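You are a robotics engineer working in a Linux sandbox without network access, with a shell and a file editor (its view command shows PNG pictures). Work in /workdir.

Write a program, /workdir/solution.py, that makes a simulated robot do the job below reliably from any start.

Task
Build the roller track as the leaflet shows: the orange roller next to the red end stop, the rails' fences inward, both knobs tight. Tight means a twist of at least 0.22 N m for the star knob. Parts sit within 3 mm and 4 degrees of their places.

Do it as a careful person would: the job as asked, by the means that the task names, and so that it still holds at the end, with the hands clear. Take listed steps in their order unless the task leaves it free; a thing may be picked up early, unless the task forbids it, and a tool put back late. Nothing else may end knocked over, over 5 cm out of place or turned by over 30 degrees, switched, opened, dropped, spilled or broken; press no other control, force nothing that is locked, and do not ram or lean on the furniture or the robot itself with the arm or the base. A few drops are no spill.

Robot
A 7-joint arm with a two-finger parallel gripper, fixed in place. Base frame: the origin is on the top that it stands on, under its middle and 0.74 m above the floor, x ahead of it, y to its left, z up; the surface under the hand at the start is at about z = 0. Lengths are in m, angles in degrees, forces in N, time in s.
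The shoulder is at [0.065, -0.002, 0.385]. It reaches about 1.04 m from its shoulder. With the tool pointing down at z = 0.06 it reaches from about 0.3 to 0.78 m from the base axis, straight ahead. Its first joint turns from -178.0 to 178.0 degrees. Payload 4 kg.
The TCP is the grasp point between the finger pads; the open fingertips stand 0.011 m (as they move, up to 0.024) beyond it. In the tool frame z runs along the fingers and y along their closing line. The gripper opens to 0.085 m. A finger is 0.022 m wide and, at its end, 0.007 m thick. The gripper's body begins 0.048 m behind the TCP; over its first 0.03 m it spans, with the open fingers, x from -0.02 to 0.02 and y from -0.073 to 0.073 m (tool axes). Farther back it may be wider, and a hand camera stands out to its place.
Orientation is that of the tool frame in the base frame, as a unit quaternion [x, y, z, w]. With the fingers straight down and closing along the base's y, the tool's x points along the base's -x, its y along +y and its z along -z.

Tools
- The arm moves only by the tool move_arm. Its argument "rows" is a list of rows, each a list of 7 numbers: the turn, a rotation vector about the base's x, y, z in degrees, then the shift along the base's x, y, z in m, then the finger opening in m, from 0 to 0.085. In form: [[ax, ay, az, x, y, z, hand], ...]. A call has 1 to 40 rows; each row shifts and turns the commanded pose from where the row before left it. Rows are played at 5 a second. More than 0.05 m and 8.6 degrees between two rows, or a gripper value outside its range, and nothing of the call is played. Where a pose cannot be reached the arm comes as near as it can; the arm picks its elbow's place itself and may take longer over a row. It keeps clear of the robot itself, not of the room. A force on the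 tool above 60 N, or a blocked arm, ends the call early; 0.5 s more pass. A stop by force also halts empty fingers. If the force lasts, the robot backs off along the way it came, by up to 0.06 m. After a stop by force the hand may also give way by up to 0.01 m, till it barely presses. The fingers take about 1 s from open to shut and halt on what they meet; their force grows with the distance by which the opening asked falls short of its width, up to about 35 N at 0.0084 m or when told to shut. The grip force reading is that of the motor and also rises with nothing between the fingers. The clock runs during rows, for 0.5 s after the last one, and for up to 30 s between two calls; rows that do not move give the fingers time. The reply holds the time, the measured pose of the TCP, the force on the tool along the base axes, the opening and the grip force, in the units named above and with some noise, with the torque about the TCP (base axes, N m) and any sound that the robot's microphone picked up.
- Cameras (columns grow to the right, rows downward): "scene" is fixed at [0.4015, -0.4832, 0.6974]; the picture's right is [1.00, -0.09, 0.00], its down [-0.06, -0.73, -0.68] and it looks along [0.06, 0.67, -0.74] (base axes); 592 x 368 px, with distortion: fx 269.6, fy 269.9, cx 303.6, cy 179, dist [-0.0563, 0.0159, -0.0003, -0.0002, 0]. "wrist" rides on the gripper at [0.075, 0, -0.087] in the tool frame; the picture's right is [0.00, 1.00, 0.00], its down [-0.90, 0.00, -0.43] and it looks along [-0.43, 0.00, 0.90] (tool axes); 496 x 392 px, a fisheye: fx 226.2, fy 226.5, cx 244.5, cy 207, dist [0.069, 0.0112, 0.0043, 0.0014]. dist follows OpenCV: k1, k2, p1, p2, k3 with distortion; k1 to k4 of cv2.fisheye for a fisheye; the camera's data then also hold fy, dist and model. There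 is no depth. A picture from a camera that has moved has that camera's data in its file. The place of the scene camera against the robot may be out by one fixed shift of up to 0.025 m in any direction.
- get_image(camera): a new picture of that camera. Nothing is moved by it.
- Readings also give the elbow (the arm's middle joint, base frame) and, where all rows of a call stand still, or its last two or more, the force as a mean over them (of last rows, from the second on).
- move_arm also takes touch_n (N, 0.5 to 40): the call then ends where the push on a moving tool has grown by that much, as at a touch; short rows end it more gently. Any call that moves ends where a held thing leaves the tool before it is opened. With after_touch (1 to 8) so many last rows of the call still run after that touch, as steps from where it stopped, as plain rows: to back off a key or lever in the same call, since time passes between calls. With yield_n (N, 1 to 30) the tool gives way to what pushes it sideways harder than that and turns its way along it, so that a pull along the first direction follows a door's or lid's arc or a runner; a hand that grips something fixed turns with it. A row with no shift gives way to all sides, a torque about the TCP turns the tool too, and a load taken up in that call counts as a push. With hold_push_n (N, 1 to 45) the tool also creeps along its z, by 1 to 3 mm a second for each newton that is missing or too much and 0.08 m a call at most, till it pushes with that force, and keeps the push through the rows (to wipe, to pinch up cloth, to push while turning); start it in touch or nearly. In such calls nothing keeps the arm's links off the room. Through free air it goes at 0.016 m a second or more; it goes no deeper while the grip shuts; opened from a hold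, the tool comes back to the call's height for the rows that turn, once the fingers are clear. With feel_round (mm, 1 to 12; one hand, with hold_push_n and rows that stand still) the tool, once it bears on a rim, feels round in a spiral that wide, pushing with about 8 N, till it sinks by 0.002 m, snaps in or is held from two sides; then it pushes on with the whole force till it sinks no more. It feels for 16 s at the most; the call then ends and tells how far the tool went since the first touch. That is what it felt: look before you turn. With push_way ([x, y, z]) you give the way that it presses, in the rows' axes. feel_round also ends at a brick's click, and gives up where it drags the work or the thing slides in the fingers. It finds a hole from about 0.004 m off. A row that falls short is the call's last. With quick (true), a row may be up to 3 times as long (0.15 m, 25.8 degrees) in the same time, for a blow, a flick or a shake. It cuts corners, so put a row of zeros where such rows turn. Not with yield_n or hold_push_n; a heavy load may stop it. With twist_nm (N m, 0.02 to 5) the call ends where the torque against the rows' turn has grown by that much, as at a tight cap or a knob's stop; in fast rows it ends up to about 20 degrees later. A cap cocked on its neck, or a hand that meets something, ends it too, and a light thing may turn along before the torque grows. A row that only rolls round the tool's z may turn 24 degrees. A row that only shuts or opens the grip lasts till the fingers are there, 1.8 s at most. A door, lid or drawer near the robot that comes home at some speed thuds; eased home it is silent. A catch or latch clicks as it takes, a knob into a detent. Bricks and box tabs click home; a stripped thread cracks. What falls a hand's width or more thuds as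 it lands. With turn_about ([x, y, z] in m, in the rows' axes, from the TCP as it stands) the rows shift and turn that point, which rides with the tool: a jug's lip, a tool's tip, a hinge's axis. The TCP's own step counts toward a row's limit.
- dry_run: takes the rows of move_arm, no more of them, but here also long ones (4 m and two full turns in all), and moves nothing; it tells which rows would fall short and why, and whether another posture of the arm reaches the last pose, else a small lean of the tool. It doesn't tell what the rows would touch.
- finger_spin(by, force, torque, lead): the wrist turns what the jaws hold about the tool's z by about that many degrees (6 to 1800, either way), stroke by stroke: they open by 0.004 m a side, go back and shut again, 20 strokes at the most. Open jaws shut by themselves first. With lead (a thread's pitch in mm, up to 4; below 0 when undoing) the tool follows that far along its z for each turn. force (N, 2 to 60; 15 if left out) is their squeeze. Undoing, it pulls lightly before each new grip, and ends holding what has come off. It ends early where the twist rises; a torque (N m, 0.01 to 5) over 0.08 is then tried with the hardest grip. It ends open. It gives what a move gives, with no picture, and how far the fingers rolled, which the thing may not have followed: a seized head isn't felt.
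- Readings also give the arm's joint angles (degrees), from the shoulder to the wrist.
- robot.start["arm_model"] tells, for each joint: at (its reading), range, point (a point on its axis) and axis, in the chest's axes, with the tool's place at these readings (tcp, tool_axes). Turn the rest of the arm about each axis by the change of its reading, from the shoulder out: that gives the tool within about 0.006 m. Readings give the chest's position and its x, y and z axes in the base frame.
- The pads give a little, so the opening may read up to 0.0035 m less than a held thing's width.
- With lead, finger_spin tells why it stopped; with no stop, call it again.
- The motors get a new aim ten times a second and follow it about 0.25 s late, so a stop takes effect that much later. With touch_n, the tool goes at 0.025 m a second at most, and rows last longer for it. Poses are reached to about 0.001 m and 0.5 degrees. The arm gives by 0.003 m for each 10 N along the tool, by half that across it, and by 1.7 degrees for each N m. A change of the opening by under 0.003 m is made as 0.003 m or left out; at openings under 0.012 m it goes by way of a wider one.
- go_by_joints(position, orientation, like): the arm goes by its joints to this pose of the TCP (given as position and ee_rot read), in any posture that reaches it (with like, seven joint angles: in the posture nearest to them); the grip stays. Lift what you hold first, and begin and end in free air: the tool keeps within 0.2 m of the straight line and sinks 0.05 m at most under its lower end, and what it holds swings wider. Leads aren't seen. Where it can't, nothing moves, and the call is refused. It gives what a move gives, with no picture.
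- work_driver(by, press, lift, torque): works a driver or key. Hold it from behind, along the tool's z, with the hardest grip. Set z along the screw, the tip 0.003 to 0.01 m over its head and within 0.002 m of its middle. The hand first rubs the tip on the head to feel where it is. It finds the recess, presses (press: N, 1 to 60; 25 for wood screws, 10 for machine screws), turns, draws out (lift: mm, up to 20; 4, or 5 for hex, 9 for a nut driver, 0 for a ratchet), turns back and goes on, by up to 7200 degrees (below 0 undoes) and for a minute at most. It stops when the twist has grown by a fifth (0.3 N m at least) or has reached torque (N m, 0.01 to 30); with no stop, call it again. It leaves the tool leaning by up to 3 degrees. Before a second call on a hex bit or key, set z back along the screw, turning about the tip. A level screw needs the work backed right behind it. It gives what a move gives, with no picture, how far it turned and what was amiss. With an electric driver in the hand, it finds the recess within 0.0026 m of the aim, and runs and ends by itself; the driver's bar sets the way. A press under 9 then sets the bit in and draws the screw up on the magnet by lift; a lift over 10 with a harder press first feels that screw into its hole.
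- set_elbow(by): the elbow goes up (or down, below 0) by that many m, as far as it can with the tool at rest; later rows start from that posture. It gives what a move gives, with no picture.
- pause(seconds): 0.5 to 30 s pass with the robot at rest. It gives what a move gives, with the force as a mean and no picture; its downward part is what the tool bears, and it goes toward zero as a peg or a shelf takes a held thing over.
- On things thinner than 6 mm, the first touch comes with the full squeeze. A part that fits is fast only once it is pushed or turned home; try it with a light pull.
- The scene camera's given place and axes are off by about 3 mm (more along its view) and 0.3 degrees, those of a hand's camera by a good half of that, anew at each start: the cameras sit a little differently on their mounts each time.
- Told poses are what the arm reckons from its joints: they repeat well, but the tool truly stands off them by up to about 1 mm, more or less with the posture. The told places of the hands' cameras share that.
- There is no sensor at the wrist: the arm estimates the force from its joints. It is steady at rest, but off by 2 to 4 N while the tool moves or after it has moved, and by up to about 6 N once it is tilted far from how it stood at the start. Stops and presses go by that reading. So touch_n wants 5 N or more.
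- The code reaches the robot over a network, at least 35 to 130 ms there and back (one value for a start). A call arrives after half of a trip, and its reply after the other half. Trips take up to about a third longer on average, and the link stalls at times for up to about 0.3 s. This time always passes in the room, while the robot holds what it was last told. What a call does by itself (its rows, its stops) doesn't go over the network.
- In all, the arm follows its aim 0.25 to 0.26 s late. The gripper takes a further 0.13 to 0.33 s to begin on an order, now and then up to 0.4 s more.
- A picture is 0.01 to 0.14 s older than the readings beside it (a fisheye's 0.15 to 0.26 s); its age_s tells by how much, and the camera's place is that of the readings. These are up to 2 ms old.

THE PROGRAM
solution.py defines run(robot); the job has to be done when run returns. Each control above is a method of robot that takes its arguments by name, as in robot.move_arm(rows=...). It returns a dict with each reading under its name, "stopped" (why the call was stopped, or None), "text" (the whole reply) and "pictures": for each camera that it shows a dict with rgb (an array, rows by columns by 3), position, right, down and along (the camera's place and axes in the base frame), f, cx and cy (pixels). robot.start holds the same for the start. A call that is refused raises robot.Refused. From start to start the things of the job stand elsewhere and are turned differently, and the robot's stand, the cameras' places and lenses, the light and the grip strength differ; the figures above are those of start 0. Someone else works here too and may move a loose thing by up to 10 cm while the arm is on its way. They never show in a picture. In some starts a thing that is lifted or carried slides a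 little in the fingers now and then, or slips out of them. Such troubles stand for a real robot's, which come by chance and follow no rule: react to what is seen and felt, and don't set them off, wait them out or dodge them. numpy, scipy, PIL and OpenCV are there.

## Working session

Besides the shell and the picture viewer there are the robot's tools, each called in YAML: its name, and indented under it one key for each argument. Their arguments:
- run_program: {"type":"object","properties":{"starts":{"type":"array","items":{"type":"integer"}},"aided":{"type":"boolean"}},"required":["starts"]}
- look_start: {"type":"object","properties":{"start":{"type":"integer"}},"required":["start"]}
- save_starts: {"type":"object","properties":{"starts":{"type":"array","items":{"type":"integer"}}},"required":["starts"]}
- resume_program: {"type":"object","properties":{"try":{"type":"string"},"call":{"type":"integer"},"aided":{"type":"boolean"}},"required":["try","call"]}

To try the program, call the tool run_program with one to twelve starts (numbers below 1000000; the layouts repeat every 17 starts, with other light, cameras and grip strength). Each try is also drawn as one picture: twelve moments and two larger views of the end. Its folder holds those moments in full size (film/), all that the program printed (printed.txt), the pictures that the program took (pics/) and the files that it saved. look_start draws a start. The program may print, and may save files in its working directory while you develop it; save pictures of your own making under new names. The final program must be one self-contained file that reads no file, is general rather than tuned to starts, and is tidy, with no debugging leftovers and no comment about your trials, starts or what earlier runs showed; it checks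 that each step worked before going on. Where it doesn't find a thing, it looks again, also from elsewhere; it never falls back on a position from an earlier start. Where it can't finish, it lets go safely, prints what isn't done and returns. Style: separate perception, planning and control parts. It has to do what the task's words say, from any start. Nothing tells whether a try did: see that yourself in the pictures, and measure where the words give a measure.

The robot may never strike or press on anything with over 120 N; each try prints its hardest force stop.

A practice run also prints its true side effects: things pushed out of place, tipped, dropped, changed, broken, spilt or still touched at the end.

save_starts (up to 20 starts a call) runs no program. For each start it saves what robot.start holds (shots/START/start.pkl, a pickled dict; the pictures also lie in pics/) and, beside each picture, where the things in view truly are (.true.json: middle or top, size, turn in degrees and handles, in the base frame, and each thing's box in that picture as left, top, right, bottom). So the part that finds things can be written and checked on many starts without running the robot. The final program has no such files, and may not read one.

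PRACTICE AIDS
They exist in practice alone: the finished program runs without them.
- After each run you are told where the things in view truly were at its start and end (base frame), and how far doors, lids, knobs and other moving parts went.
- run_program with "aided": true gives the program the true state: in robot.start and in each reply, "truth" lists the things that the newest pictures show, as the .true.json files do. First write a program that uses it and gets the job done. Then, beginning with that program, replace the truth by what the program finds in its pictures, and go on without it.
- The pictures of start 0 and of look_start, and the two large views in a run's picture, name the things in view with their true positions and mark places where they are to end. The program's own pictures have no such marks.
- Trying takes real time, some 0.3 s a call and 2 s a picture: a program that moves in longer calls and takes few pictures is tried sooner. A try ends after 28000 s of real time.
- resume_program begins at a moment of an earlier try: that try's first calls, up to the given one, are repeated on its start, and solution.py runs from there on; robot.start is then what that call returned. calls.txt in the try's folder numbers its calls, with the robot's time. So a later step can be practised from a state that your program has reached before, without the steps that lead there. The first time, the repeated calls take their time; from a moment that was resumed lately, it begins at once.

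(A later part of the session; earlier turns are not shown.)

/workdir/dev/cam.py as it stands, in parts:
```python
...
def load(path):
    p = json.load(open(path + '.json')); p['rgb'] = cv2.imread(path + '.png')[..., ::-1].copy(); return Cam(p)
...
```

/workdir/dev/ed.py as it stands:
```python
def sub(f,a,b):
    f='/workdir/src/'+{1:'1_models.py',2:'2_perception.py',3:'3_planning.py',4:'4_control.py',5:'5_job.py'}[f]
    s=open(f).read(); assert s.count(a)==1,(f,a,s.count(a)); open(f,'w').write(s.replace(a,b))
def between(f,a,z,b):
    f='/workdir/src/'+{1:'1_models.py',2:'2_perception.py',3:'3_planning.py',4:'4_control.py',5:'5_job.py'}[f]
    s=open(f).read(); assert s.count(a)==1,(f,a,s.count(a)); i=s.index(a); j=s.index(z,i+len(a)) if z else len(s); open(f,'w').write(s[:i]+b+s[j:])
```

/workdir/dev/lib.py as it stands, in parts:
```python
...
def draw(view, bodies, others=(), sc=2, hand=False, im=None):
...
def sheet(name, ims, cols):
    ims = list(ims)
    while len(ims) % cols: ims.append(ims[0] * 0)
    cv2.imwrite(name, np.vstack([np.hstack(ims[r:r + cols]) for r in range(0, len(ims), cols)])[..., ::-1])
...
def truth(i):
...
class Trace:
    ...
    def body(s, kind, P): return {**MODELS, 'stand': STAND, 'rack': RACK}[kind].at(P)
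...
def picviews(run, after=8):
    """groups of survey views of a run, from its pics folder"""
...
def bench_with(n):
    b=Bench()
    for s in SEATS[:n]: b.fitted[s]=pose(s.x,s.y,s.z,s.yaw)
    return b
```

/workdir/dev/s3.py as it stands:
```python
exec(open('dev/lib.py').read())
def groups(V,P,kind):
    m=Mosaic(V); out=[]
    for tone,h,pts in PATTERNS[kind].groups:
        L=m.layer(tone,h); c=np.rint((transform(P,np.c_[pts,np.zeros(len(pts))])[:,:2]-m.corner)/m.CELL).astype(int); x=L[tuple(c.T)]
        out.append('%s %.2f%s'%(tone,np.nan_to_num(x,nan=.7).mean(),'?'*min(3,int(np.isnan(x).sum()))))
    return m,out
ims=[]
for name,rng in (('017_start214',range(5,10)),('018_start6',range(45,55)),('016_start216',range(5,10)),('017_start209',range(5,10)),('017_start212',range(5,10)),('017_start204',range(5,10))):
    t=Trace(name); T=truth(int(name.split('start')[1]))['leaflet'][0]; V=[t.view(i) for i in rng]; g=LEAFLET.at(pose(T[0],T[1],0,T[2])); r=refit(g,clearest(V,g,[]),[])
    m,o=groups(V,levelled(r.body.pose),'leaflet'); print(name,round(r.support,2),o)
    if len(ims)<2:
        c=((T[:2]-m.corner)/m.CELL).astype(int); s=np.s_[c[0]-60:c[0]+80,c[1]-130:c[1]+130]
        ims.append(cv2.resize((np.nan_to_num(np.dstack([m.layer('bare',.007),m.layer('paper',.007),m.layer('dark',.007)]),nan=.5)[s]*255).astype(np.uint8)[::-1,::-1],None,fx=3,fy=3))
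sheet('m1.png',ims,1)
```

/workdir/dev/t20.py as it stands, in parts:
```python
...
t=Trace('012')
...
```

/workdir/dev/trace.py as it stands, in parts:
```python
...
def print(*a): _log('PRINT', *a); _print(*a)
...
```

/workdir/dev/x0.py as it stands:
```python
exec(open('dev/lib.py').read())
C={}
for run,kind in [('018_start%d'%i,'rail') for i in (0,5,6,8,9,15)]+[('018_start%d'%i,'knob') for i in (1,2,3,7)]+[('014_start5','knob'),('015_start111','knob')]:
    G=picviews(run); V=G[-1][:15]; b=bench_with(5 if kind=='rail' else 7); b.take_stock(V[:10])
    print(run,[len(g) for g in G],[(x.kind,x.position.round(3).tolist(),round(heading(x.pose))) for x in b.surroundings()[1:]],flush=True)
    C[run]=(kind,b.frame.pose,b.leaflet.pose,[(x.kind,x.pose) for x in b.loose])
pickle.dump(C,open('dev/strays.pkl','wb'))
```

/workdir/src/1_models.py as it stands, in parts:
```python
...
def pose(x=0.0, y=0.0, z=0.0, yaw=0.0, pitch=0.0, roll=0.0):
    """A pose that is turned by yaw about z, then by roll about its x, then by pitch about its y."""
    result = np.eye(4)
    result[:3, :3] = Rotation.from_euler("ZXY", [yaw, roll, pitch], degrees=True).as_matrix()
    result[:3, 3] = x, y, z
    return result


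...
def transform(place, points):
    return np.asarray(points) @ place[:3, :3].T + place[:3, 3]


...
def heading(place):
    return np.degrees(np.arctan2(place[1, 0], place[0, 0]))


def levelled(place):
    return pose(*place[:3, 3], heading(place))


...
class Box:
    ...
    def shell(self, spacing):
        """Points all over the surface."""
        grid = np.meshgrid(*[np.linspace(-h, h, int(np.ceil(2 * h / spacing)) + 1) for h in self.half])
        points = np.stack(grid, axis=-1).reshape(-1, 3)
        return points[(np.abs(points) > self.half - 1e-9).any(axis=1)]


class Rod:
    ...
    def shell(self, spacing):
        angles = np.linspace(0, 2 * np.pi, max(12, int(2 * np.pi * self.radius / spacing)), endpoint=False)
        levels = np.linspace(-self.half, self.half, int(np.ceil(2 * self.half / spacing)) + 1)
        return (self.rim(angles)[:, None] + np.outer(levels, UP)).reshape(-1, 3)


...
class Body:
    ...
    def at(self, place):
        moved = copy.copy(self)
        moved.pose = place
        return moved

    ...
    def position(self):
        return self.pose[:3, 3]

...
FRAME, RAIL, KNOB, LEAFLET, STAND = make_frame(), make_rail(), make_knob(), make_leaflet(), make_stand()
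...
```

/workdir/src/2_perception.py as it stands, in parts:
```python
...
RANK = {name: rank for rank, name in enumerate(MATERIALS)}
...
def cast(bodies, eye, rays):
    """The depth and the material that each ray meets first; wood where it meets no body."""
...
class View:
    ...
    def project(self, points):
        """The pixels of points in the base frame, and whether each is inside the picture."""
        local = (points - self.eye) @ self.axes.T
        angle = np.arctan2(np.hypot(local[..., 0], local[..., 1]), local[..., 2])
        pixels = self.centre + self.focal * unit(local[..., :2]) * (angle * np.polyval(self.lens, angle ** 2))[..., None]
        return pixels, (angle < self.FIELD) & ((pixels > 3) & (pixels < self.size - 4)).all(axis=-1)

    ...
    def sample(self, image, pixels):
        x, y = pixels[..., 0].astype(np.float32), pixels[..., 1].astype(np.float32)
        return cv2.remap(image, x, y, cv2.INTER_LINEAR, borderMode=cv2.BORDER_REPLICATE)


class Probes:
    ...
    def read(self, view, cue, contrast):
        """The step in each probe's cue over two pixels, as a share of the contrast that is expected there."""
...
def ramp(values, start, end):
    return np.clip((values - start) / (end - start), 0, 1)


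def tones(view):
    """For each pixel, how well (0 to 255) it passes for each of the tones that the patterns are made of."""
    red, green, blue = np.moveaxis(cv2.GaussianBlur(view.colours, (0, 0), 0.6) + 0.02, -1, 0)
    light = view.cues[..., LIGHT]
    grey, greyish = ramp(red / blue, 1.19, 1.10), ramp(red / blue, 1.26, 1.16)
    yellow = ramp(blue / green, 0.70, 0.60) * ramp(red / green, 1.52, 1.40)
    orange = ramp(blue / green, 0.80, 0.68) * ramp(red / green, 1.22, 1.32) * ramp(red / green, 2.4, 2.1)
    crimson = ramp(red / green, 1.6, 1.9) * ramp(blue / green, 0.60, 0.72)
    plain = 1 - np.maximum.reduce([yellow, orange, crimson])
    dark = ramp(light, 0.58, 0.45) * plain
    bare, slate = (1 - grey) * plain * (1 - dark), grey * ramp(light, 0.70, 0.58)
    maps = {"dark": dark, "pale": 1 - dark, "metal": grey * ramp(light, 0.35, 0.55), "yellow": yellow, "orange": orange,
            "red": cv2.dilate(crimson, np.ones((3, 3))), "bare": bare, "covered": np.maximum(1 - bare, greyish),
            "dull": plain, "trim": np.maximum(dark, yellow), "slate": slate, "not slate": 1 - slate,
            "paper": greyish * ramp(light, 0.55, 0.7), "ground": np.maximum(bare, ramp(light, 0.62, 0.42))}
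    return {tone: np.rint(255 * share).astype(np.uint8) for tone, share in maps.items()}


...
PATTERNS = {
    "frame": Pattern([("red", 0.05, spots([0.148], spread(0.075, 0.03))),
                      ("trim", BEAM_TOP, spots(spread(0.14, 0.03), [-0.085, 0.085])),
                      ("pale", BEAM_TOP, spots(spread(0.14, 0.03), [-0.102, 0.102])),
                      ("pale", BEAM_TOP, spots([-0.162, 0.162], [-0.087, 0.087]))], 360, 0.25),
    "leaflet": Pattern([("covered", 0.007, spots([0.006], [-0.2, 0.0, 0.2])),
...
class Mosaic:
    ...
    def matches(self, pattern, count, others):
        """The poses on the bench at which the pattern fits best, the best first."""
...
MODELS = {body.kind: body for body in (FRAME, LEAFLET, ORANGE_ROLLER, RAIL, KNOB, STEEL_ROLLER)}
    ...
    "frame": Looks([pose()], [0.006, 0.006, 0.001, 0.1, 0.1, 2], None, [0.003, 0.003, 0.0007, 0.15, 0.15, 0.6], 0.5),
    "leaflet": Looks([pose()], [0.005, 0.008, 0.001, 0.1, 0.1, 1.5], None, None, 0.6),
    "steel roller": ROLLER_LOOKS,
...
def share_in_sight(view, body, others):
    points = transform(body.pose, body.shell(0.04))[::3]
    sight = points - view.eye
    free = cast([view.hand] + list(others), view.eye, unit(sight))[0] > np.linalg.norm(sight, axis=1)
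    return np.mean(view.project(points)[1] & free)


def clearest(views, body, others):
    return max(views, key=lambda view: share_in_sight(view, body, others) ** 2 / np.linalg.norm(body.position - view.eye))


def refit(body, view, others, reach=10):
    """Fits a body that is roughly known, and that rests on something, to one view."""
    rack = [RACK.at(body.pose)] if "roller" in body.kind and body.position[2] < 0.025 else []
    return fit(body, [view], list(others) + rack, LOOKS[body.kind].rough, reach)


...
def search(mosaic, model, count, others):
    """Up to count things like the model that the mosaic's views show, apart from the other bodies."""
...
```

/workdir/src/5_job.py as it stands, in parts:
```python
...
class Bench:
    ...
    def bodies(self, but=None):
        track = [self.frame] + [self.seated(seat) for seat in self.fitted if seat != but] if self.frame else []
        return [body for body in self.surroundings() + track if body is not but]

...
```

```bash
cd /workdir && cat > dev/s4.py <<'E'
exec(open('dev/s3.py').read().split('ims=[]')[0])
_f=fit
def fit(*a,**k):
    r=_f(*a,**k); print('  fit',r.body.position.round(3),round(heading(r.body.pose)),round(r.support,2),r.seen); ims.append(draw(a[1][0],[r.body],a[2],1)); return r
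ims=[]
V=picviews('018_start1')[-1]; T=truth(1); g=LEAFLET.at(pose(*T['leaflet'][0][:2],0,T['leaflet'][0][2])); r=refit(g,clearest(V,g,[]),[])
m,o=groups(V,levelled(r.body.pose),'leaflet'); print(o); x,y,a=T['frame'][0]
print([p[:2,3].round(3) for p in m.matches(PATTERNS['leaflet'],9,[STAND,FRAME.at(pose(x,y,0,a))])])
search(m,LEAFLET,1,[STAND,FRAME.at(pose(x,y,0,a))]); sheet('m1.png',ims[:3],3)
E
python3 dev/s4.py
```

```text
  fit [0.16 0.37 0.32] 75 0.93 112Traceback (most recent call last):
  File "/workdir/dev/s4.py", line 6, in <module>
    V=picviews('018_start1')[-1]; T=truth(1); g=LEAFLET.at(pose(*T['leaflet'][0][:2],0,T['leaflet'][0][2])); r=refit(g,clearest(V,g,[]),[])
      ~~~~~~~~^^^^^^^^^^^^^^
  File "<string>", line 96, in picviews
  File "/workdir/src/2_perception.py", line 206, in calibrate
    found = fit(make_fingers(WIDE_OPEN).at(view.tool), [view], [], [0.002] * 3 + [0.01] * 3, reach=12)
  File "/workdir/dev/s4.py", line 4, in fit
    r=_f(*a,**k); print('  fit',r.body.position.round(3),round(heading(r.body.pose)),round(r.support,2),r.seen); ims.append(draw(a[1][0],[r.body],a[2],1)); return r
                                                                                                                            ~~~~^^^^^^^^^^^^^^^^^^^^^^^^^
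  File "<string>", line 14, in draw
AttributeError: 'View' object has no attribute 'rgb'
```

View /workdir/m1.png

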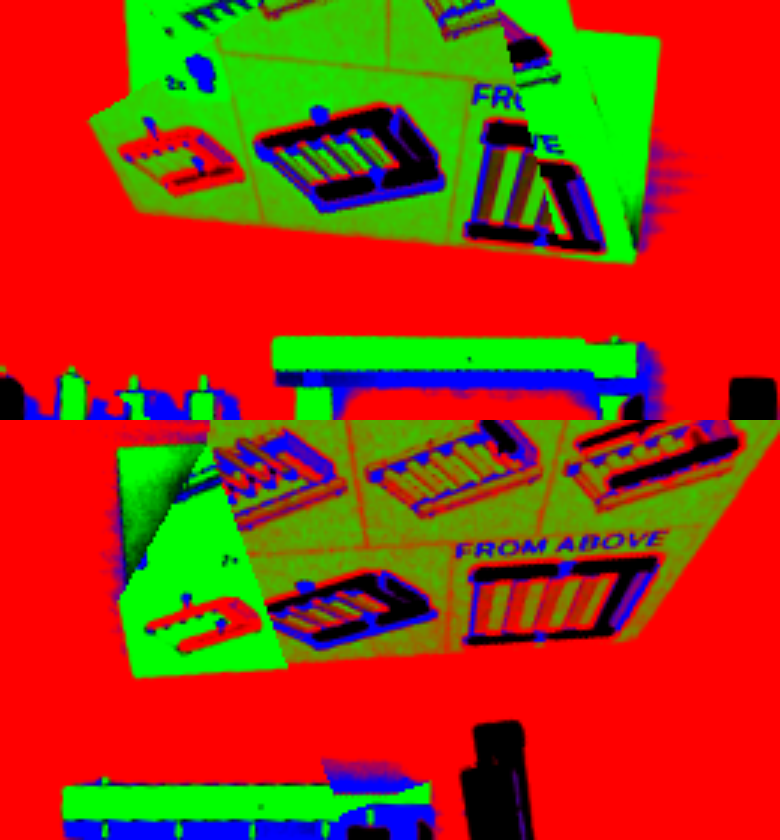

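```bash
cd /workdir && sed -i "s/^_f=fit/V=picviews('018_start1')[-1]; _f=fit/; s/^V=picviews('018_start1')\[-1\]; T=/T=/" dev/s4.py && python3 dev/s4.py
```

```text
  fit [0.43 0.23 0.  ] 2 0.56 108
['covered 1.00', 'bare 1.00', 'bare 1.00', 'bare 1.00', 'bare 0.74', 'covered 0.80', 'paper 0.70']
[array([0.44, 0.24]), array([0.53, 0.22]), array([0.67, 0.24]), array([0.42, 0.26]), array([0.53, 0.24]), array([0.49, 0.23]), array([0.54, 0.27]), array([0.52, 0.28]), array([0.43, 0.34])]
  fit [0.43 0.23 0.  ] 2 0.57 108
  fit [0.67 0.24 0.  ] 170 0.05 95
  fit [0.43 0.28 0.  ] 2 0.45 108
  fit [0.48 0.23 0.  ] 19 0.18 95
  fit [ 0.55  0.26 -0.  ] 24 0.07 81
  fit [ 0.52  0.28 -0.  ] 30 0.08 86
  fit [0.43 0.33 0.  ] 2 0.33 102
```

View /workdir/m1.png

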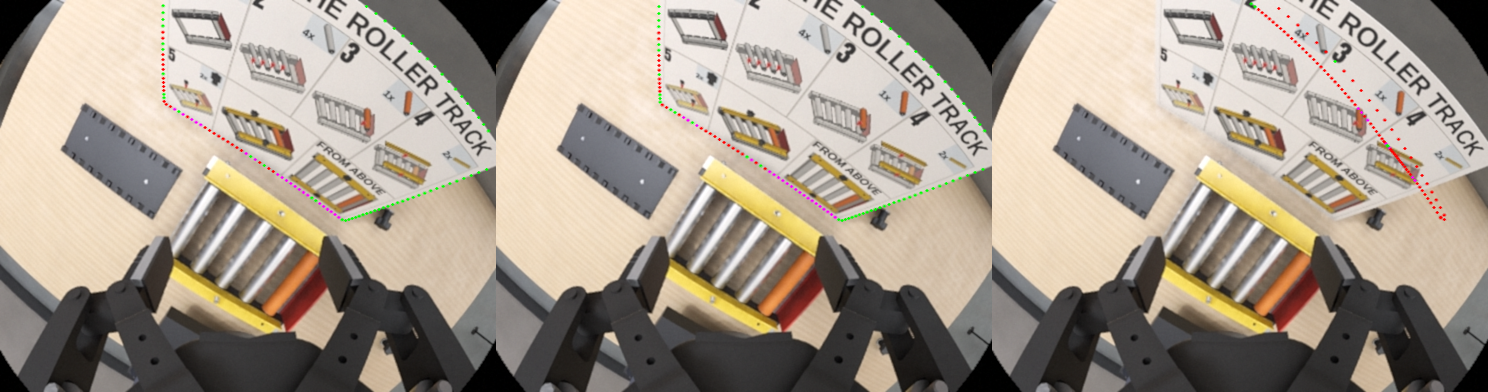

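```bash
cd /workdir && python3 - <<'E'
exec(open('/workdir/dev/ed.py').read())
sub(2,'[0.005, 0.008, 0.001, 0.1, 0.1, 1.5], None, None, 0.6)','[0.005, 0.008, 0.001, 0.1, 0.1, 1.5], None, None, 0.45)')
sub(2,'"not slate": 1 - slate,\n','"not slate": 1 - slate,\n            "inky": np.maximum(slate, ramp(light, 0.40, 0.28) * plain),\n')
E
python3 dev/x0.py | cut -c1-60
cat > dev/x1.py <<'E'
exec(open('dev/lib.py').read())
C=pickle.load(open('dev/strays.pkl','rb'))
def case(run,nv=15):
    kind,F,L,loose=C[run]; b=bench_with(5 if kind=='rail' else 7); b.frame=FRAME.at(F); b.leaflet=LEAFLET.at(L); b.loose=[MODELS[k].at(P) for k,P in loose]
    if run in('018_start0','018_start8'): b.loose=[p for p in b.loose if p.kind!='rail' or p.position[1]<0]
    return kind,b,picviews(run)[-1][:nv]
TONE={'rail':('yellow',('yellow',)),'knob':('inky',('dark','black','steel'))}
class Evidence:
    def __init__(self, views, kind, bodies):
        tone, alike = TONE[kind]; self.views, self.maps = views, []
        for view in views:
            width, height = view.size
            pixels = np.stack(np.meshgrid(np.arange(0.5, width, 2), np.arange(0.5, height, 2)), axis=-1)
            rays=view.rays(pixels.reshape(-1, 2))
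            depth, material = (x.reshape(pixels.shape[:2]) for x in cast(bodies + [view.hand], view.eye, rays))
            printed = np.isfinite(cast([b for b in bodies if b.kind=='leaflet'], view.eye, rays)[0]).reshape(depth.shape)
            explained = printed | np.isin(material, [RANK[name] for name in alike + ('unknown',)])
            explained, depth = (np.kron(x, np.ones((2, 2))) for x in (ndimage.maximum_filter(explained, 3), ndimage.minimum_filter(np.minimum(depth,9), 3)))
            shown = tones(view)[tone] / 255
            self.maps.append(np.dstack([shown * (1 - explained), 1 - shown, depth]).astype(np.float32))
    def votes(self, points):
        tally = np.zeros(points.shape[:-1] + (2,))
        for view, maps in zip(self.views, self.maps):
            pixels, inside = view.project(points); found = view.sample(maps, pixels)
            distance = np.linalg.norm(points - view.eye, axis=-1)
            tally += found[..., :2] * (inside & (distance < np.minimum(found[..., 2] + 0.01, 0.7)))[..., None]
        return tally[..., 0] / (tally[..., 0] + 2*tally[..., 1] + 0.5)
if __name__=='__main__':
  ims=[]
  for run in C:
    kind,b,V=case(run,int(sys.argv[1])); t0=time.time(); E=Evidence(V,kind,b.bodies()); t1=time.time()
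    xs=np.arange(-.3,.85,.005); ys=np.arange(-.8,.8,.005); zs=np.arange(.003,.11,.005); X,Y=np.meshgrid(xs,ys,indexing='ij')
    G=np.stack([E.votes(np.dstack([X,Y,X*0+z])) for z in zs],-1); lab,n=ndimage.label(G>.7,np.ones((3,3,3))); out=[]
    for i in np.argsort(-np.bincount(lab.ravel())[1:])[:4]+1:
        P=np.argwhere(lab==i)*.005+[xs[0],ys[0],zs[0]]; out.append((len(P),(P.mean(0)*1000).round().tolist(),(np.sqrt(12*np.abs(np.linalg.eigvalsh(np.cov(P.T)+1e-12)))*1000).round().tolist() if len(P)>2 else 0))
    print(run,kind,len(V),'%.1f %.1f'%(t1-t0,time.time()-t1),out,flush=True)
    ims.append(cv2.applyColorMap((G.max(-1)[::-1,::-1]*255).astype(np.uint8),cv2.COLORMAP_JET)[...,::-1])
  sheet('m1.png',ims,4)
E
python3 dev/x1.py 10
```

```text
018_start0 [5, 15] [('leaflet', [0.543, 0.238, 0.001], 4), (
018_start5 [5, 15] [('leaflet', [0.458, 0.191, 0.002], -4), 
018_start6 [5, 5, 15] [('leaflet', [0.551, -0.207, 0.001], 4
018_start8 [5, 5, 5] [('leaflet', [0.498, 0.246, 0.001], -2)
018_start9 [5, 15] [('leaflet', [0.555, 0.13, 0.001], 8), ('
018_start15 [5, 15] [('leaflet', [0.385, -0.393, 0.002], -44
018_start1 [5, 5] [('leaflet', [0.432, 0.233, 0.0], 2), ('kn
018_start2 [5, 10] [('leaflet', [0.486, 0.373, -0.001], 10),
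018_start3 [5, 10] [('leaflet', [0.527, 0.281, 0.002], 3), (
018_start7 [5, 5] [('leaflet', [0.526, 0.161, -0.0], 11), ('
014_start5 [5, 15, 15, 15, 15] [('leaflet', [0.458, 0.191, 0
015_start111 [5, 5, 5, 5] [('leaflet', [0.553, 0.13, -0.001]
018_start0 rail 10 1.4 2.1 [(4450, [345.0, -4.0, 24.0], [47.0, 64.0, 313.0]), (50, [305.0, -8.0, 91.0], [12.0, 24.0, 51.0]), (9, [301.0, -46.0, 78.0], [6.0, 7.0, 42.0]), (1, [175.0, -25.0, 48.0], 0)]
018_start5 rail 10 1.4 2.1 [(2071, [285.0, -247.0, 23.0], [25.0, 58.0, 256.0]), (7, [194.0, -307.0, 105.0], [5.0, 11.0, 18.0])]
018_start6 rail 10 1.4 2.1 [(4060, [341.0, -315.0, 21.0], [41.0, 50.0, 279.0])]
018_start8 rail 5 0.7 1.1 [(1754, [348.0, 112.0, 19.0], [21.0, 41.0, 266.0]), (6, [263.0, 127.0, 5.0], [6.0, 9.0, 11.0]), (5, [238.0, 125.0, 4.0], [0.0, 8.0, 20.0]), (1, [275.0, 125.0, 3.0], 0)]
018_start9 rail 10 1.5 2.1 [(3029, [288.0, 90.0, 69.0], [29.0, 81.0, 207.0]), (11, [310.0, 230.0, 69.0], [0.0, 5.0, 53.0]), (1, [275.0, 5.0, 28.0], 0), (1, [250.0, 5.0, 53.0], 0)]
018_start15 rail 10 3.7 3.6 [(4253, [238.0, -201.0, 67.0], [31.0, 94.0, 243.0]), (9, [96.0, -226.0, 95.0], [3.0, 10.0, 34.0]), (8, [138.0, -199.0, 47.0], [6.0, 10.0, 18.0]), (3, [342.0, -165.0, 21.0], [0.0, 7.0, 12.0])]
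018_start1 knob 5 1.1 1.9 [(32551, [-65.0, -589.0, 61.0], [95.0, 132.0, 391.0]), (12123, [281.0, 461.0, 35.0], [82.0, 91.0, 237.0]), (2630, [-115.0, 499.0, 90.0], [50.0, 64.0, 125.0]), (1691, [802.0, 187.0, 76.0], [24.0, 92.0, 116.0])]
018_start2 knob 10 2.0 3.7 [(276689, [329.0, -447.0, 56.0], [108.0, 668.0, 1521.0]), (61178, [-217.0, 569.0, 55.0], [103.0, 166.0, 449.0]), (8472, [278.0, 570.0, 24.0], [57.0, 88.0, 242.0]), (132, [460.0, -37.0, 17.0], [23.0, 28.0, 32.0])]
018_start3 knob 10 3.4 4.8 [(97213, [-57.0, -634.0, 54.0], [103.0, 279.0, 544.0]), (80433, [-197.0, 568.0, 55.0], [107.0, 210.0, 453.0]), (18161, [610.0, -644.0, 59.0], [81.0, 187.0, 456.0]), (8104, [327.0, 519.0, 23.0], [56.0, 87.0, 240.0])]
018_start7 knob 5 1.6 2.7 [(34302, [-81.0, -564.0, 60.0], [102.0, 144.0, 403.0]), (10797, [332.0, 413.0, 32.0], [80.0, 88.0, 232.0]), (6142, [-90.0, 507.0, 80.0], [75.0, 90.0, 137.0]), (2955, [303.0, -675.0, 54.0], [52.0, 88.0, 146.0])]
014_start5 knob 10 3.7 5.4 [(246648, [369.0, -424.0, 55.0], [107.0, 737.0, 1646.0]), (67115, [-203.0, 581.0, 56.0], [102.0, 224.0, 493.0]), (9886, [280.0, 409.0, 30.0], [77.0, 89.0, 238.0]), (2272, [295.0, 777.0, 79.0], [41.0, 78.0, 127.0])]
015_start111 knob 5 1.2 2.0 [(76220, [81.0, -593.0, 57.0], [103.0, 244.0, 681.0]), (11243, [328.0, 465.0, 33.0], [80.0, 87.0, 237.0]), (7297, [561.0, -567.0, 45.0], [64.0, 95.0, 172.0]), (4245, [-83.0, 517.0, 79.0], [55.0, 83.0, 132.0])]
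```

View /workdir/m1.png

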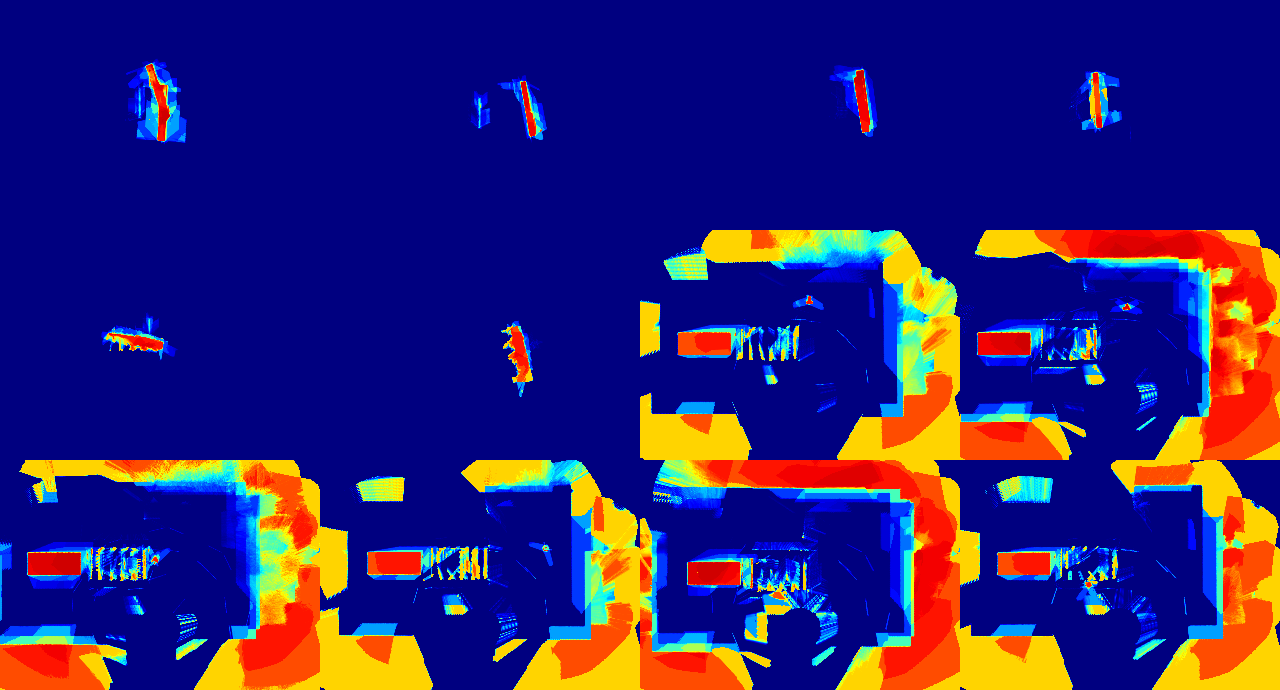

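```bash
cd /workdir && cat > dev/x2.py <<'E'
exec(open('dev/x1.py').read().split("if __name__")[0])
def suspects(E, model, count):
    cell=.005; size=2*np.sort(model.bounds.half)[-1]
    xs=np.arange(-.3,.85,cell); ys=np.arange(-.8,.8,cell); zs=np.arange(.003,.11,cell); X,Y=np.meshgrid(xs,ys,indexing='ij')
    G=np.stack([E.votes(np.dstack([X,Y,X*0+z])) for z in zs],-1)
    def mean(w,h): return ndimage.uniform_filter(G,(w,w,h),mode='constant')
    if model.kind=='knob': S=mean(3,3)-(mean(15,3)*225-mean(9,3)*81)/144*1.5
    else: S=ndimage.gaussian_filter(G*(G>.6),(12,12,2),mode='constant')
    out=[]
    for _ in range(count):
        i=np.array(np.unravel_index(S.argmax(),S.shape)); out.append((i*cell+[xs[0],ys[0],zs[0]],S.max())); r=int(size/cell*.6)+3
        S[max(0,i[0]-r):i[0]+r,max(0,i[1]-r):i[1]+r]=0
    return out
def climb(E, model, centre, others, n=160):
    rng=np.random.default_rng(0); pts=np.vstack([transform(s.place,s.shell(.008)) for s in model.solids if s.material in('yellow','dark')])
    pts=pts[rng.permutation(len(pts))[:90]]; mid=model.bounds.place[:3,3]; pts=(pts-mid)*.94; half=model.bounds.half.max()
    def score(R,t):
        P=np.einsum('nij,pj->npi',R.as_matrix(),pts)+t[:,None]
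        return (E.votes(P)*(P[...,2]>-.001)).mean(1)
    R=Rotation.random(20*n,random_state=0); t=centre+rng.normal(size=(20*n,3))*[.2*half,.2*half,.008]; s=score(R,t); k=np.argsort(-s)[:n]; R,t,s=R[k],t[k],s[k]
    for sp in np.geomspace(1,.1,50):
        R2=R*Rotation.from_rotvec(rng.normal(size=(n,3))*sp*.006/np.sqrt((model.bounds.half**2).sum()-model.bounds.half**2)*(rng.random((n,1))<.7))
        t2=t+R.apply(rng.normal(size=(n,3))*sp*(.003+.05*model.bounds.half)); s2=score(R2,t2); b=s2>s
        R=Rotation.from_quat(np.where(b[:,None],R2.as_quat(),R.as_quat())); t=np.where(b[:,None],t2,t); s=np.maximum(s,s2)
    out=[]; full=model.shell(.02)
    for i in np.argsort(-s):
        P=np.eye(4); P[:3,:3]=R[i].as_matrix(); P[:3,3]=t[i]-R[i].apply(mid); body=model.at(P)
        if all(o.distance(transform(P,full)).max()>.005 for o,_ in out): out.append((body,s[i]))
    return out
def describe(b): return '%s tilt %d z-axis %s x %s'%((transform(b.pose,b.bounds.place[:3,3])*1000).round(),np.degrees(np.arccos(b.pose[2,2])),b.pose[:3,2].round(2),b.pose[:3,0].round(2))
if __name__=='__main__':
  ims=[]
  for run in [r for r in C if C[r][0]==sys.argv[2]]:
    kind,b,V=case(run,int(sys.argv[1])); others=b.bodies(); E=Evidence(V,kind,others); model=MODELS[kind]; S=suspects(E,model,3)
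    print(run,len(V),[((c*1000).round().tolist(),round(float(s),2)) for c,s in S])
    c=S[0][0]; t0=time.time(); near=sorted(range(len(V)),key=lambda i:-share_in_sight(V[i],model.at(pose(*c)),others)**2/np.linalg.norm(V[i].eye-c))[:5]
    E.views,E.maps=[V[i] for i in near],[E.maps[i] for i in near]
    H=climb(E,model,c,others); t1=time.time(); slack=[.004]*3+list(np.degrees(.004/np.sqrt((model.bounds.half**2).sum()-model.bounds.half**2)))
    F=[(fit(fit(h,E.views[:4],others,slack,5).body,E.views[:4],others,slack,3),i,s) for i,(h,s) in enumerate(H[:16])]; F.sort(key=lambda f:-f[0].support)
    print('   %d hyps %.1fs %.1fs'%(len(H),t1-t0,time.time()-t1))
    for f,i,s in F[:3]: print('    #%d v%.2f s%.2f n%d'%(i,s,f.support,f.seen),describe(f.body),flush=True)
    for v in E.views[:2]:
        sc,w=(7,26) if kind=='knob' else (2,92); uv=v.project(transform(F[0][0].body.pose,model.bounds.place[:3,3])[None])[0][0]; x,y=np.clip(uv.astype(int)-w,0,v.size-2*w)
        ims.append(draw(v,[F[0][0].body],others,sc)[y*sc:(y+2*w)*sc,x*sc:(x+2*w)*sc])
  sheet('m%d.png'%(1+(kind=='knob')),ims,4)
E
python3 dev/x2.py 10 rail > /tmp/a.txt & python3 dev/x2.py 10 knob > /tmp/b.txt; wait; cat /tmp/a.txt /tmp/b.txt
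```

```text
018_start0 10 [([360.0, -5.0, 18.0], 0.22), ([170.0, -15.0, 13.0], 0.1), ([545.0, 35.0, 13.0], 0.05)]
   160 hyps 4.7s 19.5s
    #2 v0.82 s0.64 n1226 [284. -14.  12.] tilt 1 z-axis [0.   0.03 1.  ] x [ 1.   -0.05 -0.  ]
    #4 v0.81 s0.53 n875 [394.   6.  34.] tilt 98 z-axis [-0.33  0.93 -0.14] x [-0.94 -0.32  0.09]
    #0 v0.83 s0.51 n1073 [391.   8.   6.] tilt 169 z-axis [-0.05 -0.17 -0.98] x [ 0.94  0.32 -0.1 ]
018_start5 10 [([265.0, -250.0, 18.0], 0.12), ([450.0, -225.0, 13.0], 0.05), ([75.0, -260.0, 13.0], 0.01)]
   160 hyps 3.9s 7.6s
    #1 v0.82 s0.95 n920 [ 304. -245.   15.] tilt 90 z-axis [ 0.18 -0.98 -0.01] x [0.98 0.18 0.  ]
    #0 v0.82 s0.94 n920 [ 304. -245.   15.] tilt 90 z-axis [ 0.18 -0.98 -0.01] x [0.98 0.18 0.  ]
    #10 v0.72 s0.75 n908 [ 291. -247.   14.] tilt 90 z-axis [ 0.18 -0.98 -0.  ] x [ 0.98  0.18 -0.  ]
018_start6 10 [([360.0, -310.0, 18.0], 0.24), ([170.0, -330.0, 13.0], 0.07), ([545.0, -305.0, 13.0], 0.04)]
   160 hyps 2.9s 10.9s
    #2 v0.89 s0.53 n1335 [ 359. -317.   11.] tilt 19 z-axis [-0.04  0.32  0.95] x [ 0.99  0.13 -0.  ]
    #5 v0.88 s0.53 n1069 [ 325. -309.   14.] tilt 114 z-axis [ 0.15 -0.9  -0.42] x [0.99 0.15 0.02]
    #9 v0.87 s0.50 n1327 [ 325. -312.   -3.] tilt 173 z-axis [ 0.05 -0.11 -0.99] x [0.99 0.15 0.03]
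018_start8 5 [([360.0, 115.0, 18.0], 0.12), ([170.0, 105.0, 13.0], 0.03), ([545.0, 120.0, 13.0], 0.02)]
   160 hyps 4.5s 14.0s
    #4 v0.73 s0.88 n782 [347. 107.  20.] tilt 91 z-axis [ 0.07 -1.   -0.03] x [ 1.    0.07 -0.  ]
    #3 v0.74 s0.87 n786 [347. 107.  20.] tilt 91 z-axis [ 0.07 -1.   -0.02] x [ 1.    0.07 -0.  ]
    #0 v0.77 s0.87 n786 [347. 107.  19.] tilt 91 z-axis [ 0.07 -1.   -0.02] x [ 1.    0.07 -0.  ]
018_start9 10 [([285.0, 85.0, 68.0], 0.17), ([315.0, 270.0, 53.0], 0.03), ([275.0, -105.0, 78.0], 0.01)]
   160 hyps 3.1s 14.9s
    #9 v0.70 s0.57 n896 [290. 119.  54.] tilt 172 z-axis [-0.1  -0.09 -0.99] x [ 0.17  0.98 -0.11]
    #13 v0.69 s0.52 n884 [286.  89.  79.] tilt 6 z-axis [0.08 0.09 0.99] x [ 0.17  0.98 -0.1 ]
    #5 v0.72 s0.51 n508 [294. 119.  67.] tilt 67 z-axis [-0.9   0.2   0.38] x [ 0.16  0.98 -0.13]
018_start15 10 [([240.0, -200.0, 68.0], 0.18), ([50.0, -230.0, 83.0], 0.04), ([425.0, -185.0, 63.0], 0.03)]
   160 hyps 3.5s 17.1s
    #1 v0.81 s0.90 n724 [ 227. -205.   83.] tilt 9 z-axis [0.1  0.13 0.99] x [ 0.96  0.24 -0.13]
    #5 v0.80 s0.73 n766 [ 226. -208.   62.] tilt 170 z-axis [-0.11 -0.12 -0.99] x [ 0.96  0.24 -0.14]
    #3 v0.80 s0.73 n767 [ 226. -208.   62.] tilt 170 z-axis [-0.11 -0.12 -0.99] x [ 0.96  0.24 -0.14]
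018_start1 5 [([495.0, -50.0, 13.0], 0.84), ([335.0, 15.0, 68.0], 0.6), ([470.0, 790.0, 53.0], 0.57)]
   49 hyps 2.1s 9.3s
    #0 v0.70 s0.90 n325 [497. -51.  14.] tilt 80 z-axis [-0.99  0.01  0.17] x [ 0.14 -0.49  0.86]
    #2 v0.65 s0.89 n327 [497. -51.  14.] tilt 80 z-axis [-0.99  0.01  0.17] x [0.15 0.52 0.84]
    #5 v0.63 s0.89 n329 [497. -51.  14.] tilt 80 z-axis [-0.99  0.01  0.17] x [ 0.15 -0.48  0.87]
018_start2 10 [([460.0, -35.0, 13.0], 0.89), ([-130.0, 255.0, 83.0], 0.63), ([-155.0, 205.0, 23.0], 0.62)]
   56 hyps 2.4s 8.2s
    #2 v0.67 s0.92 n379 [458. -30.  15.] tilt 92 z-axis [ 0.44 -0.9  -0.04] x [0.9  0.44 0.01]
    #3 v0.67 s0.91 n382 [458. -30.  15.] tilt 92 z-axis [ 0.44 -0.9  -0.04] x [-0.44 -0.17 -0.88]
    #6 v0.65 s0.91 n382 [458. -30.  15.] tilt 92 z-axis [ 0.44 -0.9  -0.04] x [-0.9  -0.44 -0.03]
018_start3 10 [([350.0, 20.0, 8.0], 0.8), ([270.0, 125.0, 28.0], 0.65), ([260.0, 300.0, 8.0], 0.59)]
   71 hyps 1.6s 7.6s
    #15 v0.49 s0.63 n246 [348.  22.  17.] tilt 153 z-axis [-0.45 -0.06 -0.89] x [-0.82  0.41  0.39]
    #11 v0.50 s0.54 n250 [349.  16.  17.] tilt 139 z-axis [-0.56  0.34 -0.76] x [-0.7   0.31  0.65]
    #13 v0.50 s0.54 n240 [350.  16.  16.] tilt 137 z-axis [-0.57  0.36 -0.74] x [-0.05 -0.91 -0.4 ]
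018_start7 5 [([300.0, 25.0, 38.0], 0.62), ([390.0, 25.0, 33.0], 0.6), ([370.0, -30.0, 18.0], 0.6)]
   93 hyps 1.2s 7.7s
    #13 v0.57 s0.36 n112 [291.  26.  31.] tilt 114 z-axis [-0.91 -0.06 -0.41] x [-0.07  1.    0.02]
    #7 v0.58 s0.34 n71 [297.  28.  23.] tilt 175 z-axis [-0.07 -0.05 -1.  ] x [-0.8  -0.59  0.09]
    #4 v0.59 s0.31 n100 [290.  26.  33.] tilt 129 z-axis [-0.73 -0.25 -0.63] x [ 0.62 -0.61 -0.49]
014_start5 10 [([170.0, 105.0, 88.0], 0.68), ([0.0, 790.0, 33.0], 0.66), ([-65.0, 790.0, 33.0], 0.63)]
   89 hyps 1.8s 11.1s
    #8 v0.61 s0.56 n160 [174. 104.  76.] tilt 6 z-axis [-0.11 -0.03  0.99] x [-0.99  0.11 -0.1 ]
    #1 v0.62 s0.50 n155 [178. 109.  84.] tilt 148 z-axis [-0.46 -0.25 -0.85] x [ 0.2  -0.96  0.17]
    #0 v0.62 s0.46 n161 [178. 110.  85.] tilt 148 z-axis [-0.44 -0.29 -0.85] x [ 0.63  0.57 -0.52]
015_start111 5 [([225.0, 150.0, 83.0], 0.83), ([260.0, 85.0, 18.0], 0.6), ([480.0, 785.0, 58.0], 0.54)]
   68 hyps 1.5s 11.0s
    #8 v0.53 s0.55 n197 [226. 153.  80.] tilt 166 z-axis [-0.06  0.23 -0.97] x [ 0.9  -0.4  -0.15]
    #11 v0.52 s0.54 n200 [227. 155.  80.] tilt 167 z-axis [-0.18  0.1  -0.98] x [ 0.21 -0.97 -0.14]
    #15 v0.52 s0.51 n201 [223. 152.  78.] tilt 160 z-axis [ 0.12  0.32 -0.94] x [0.76 0.58 0.29]
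```

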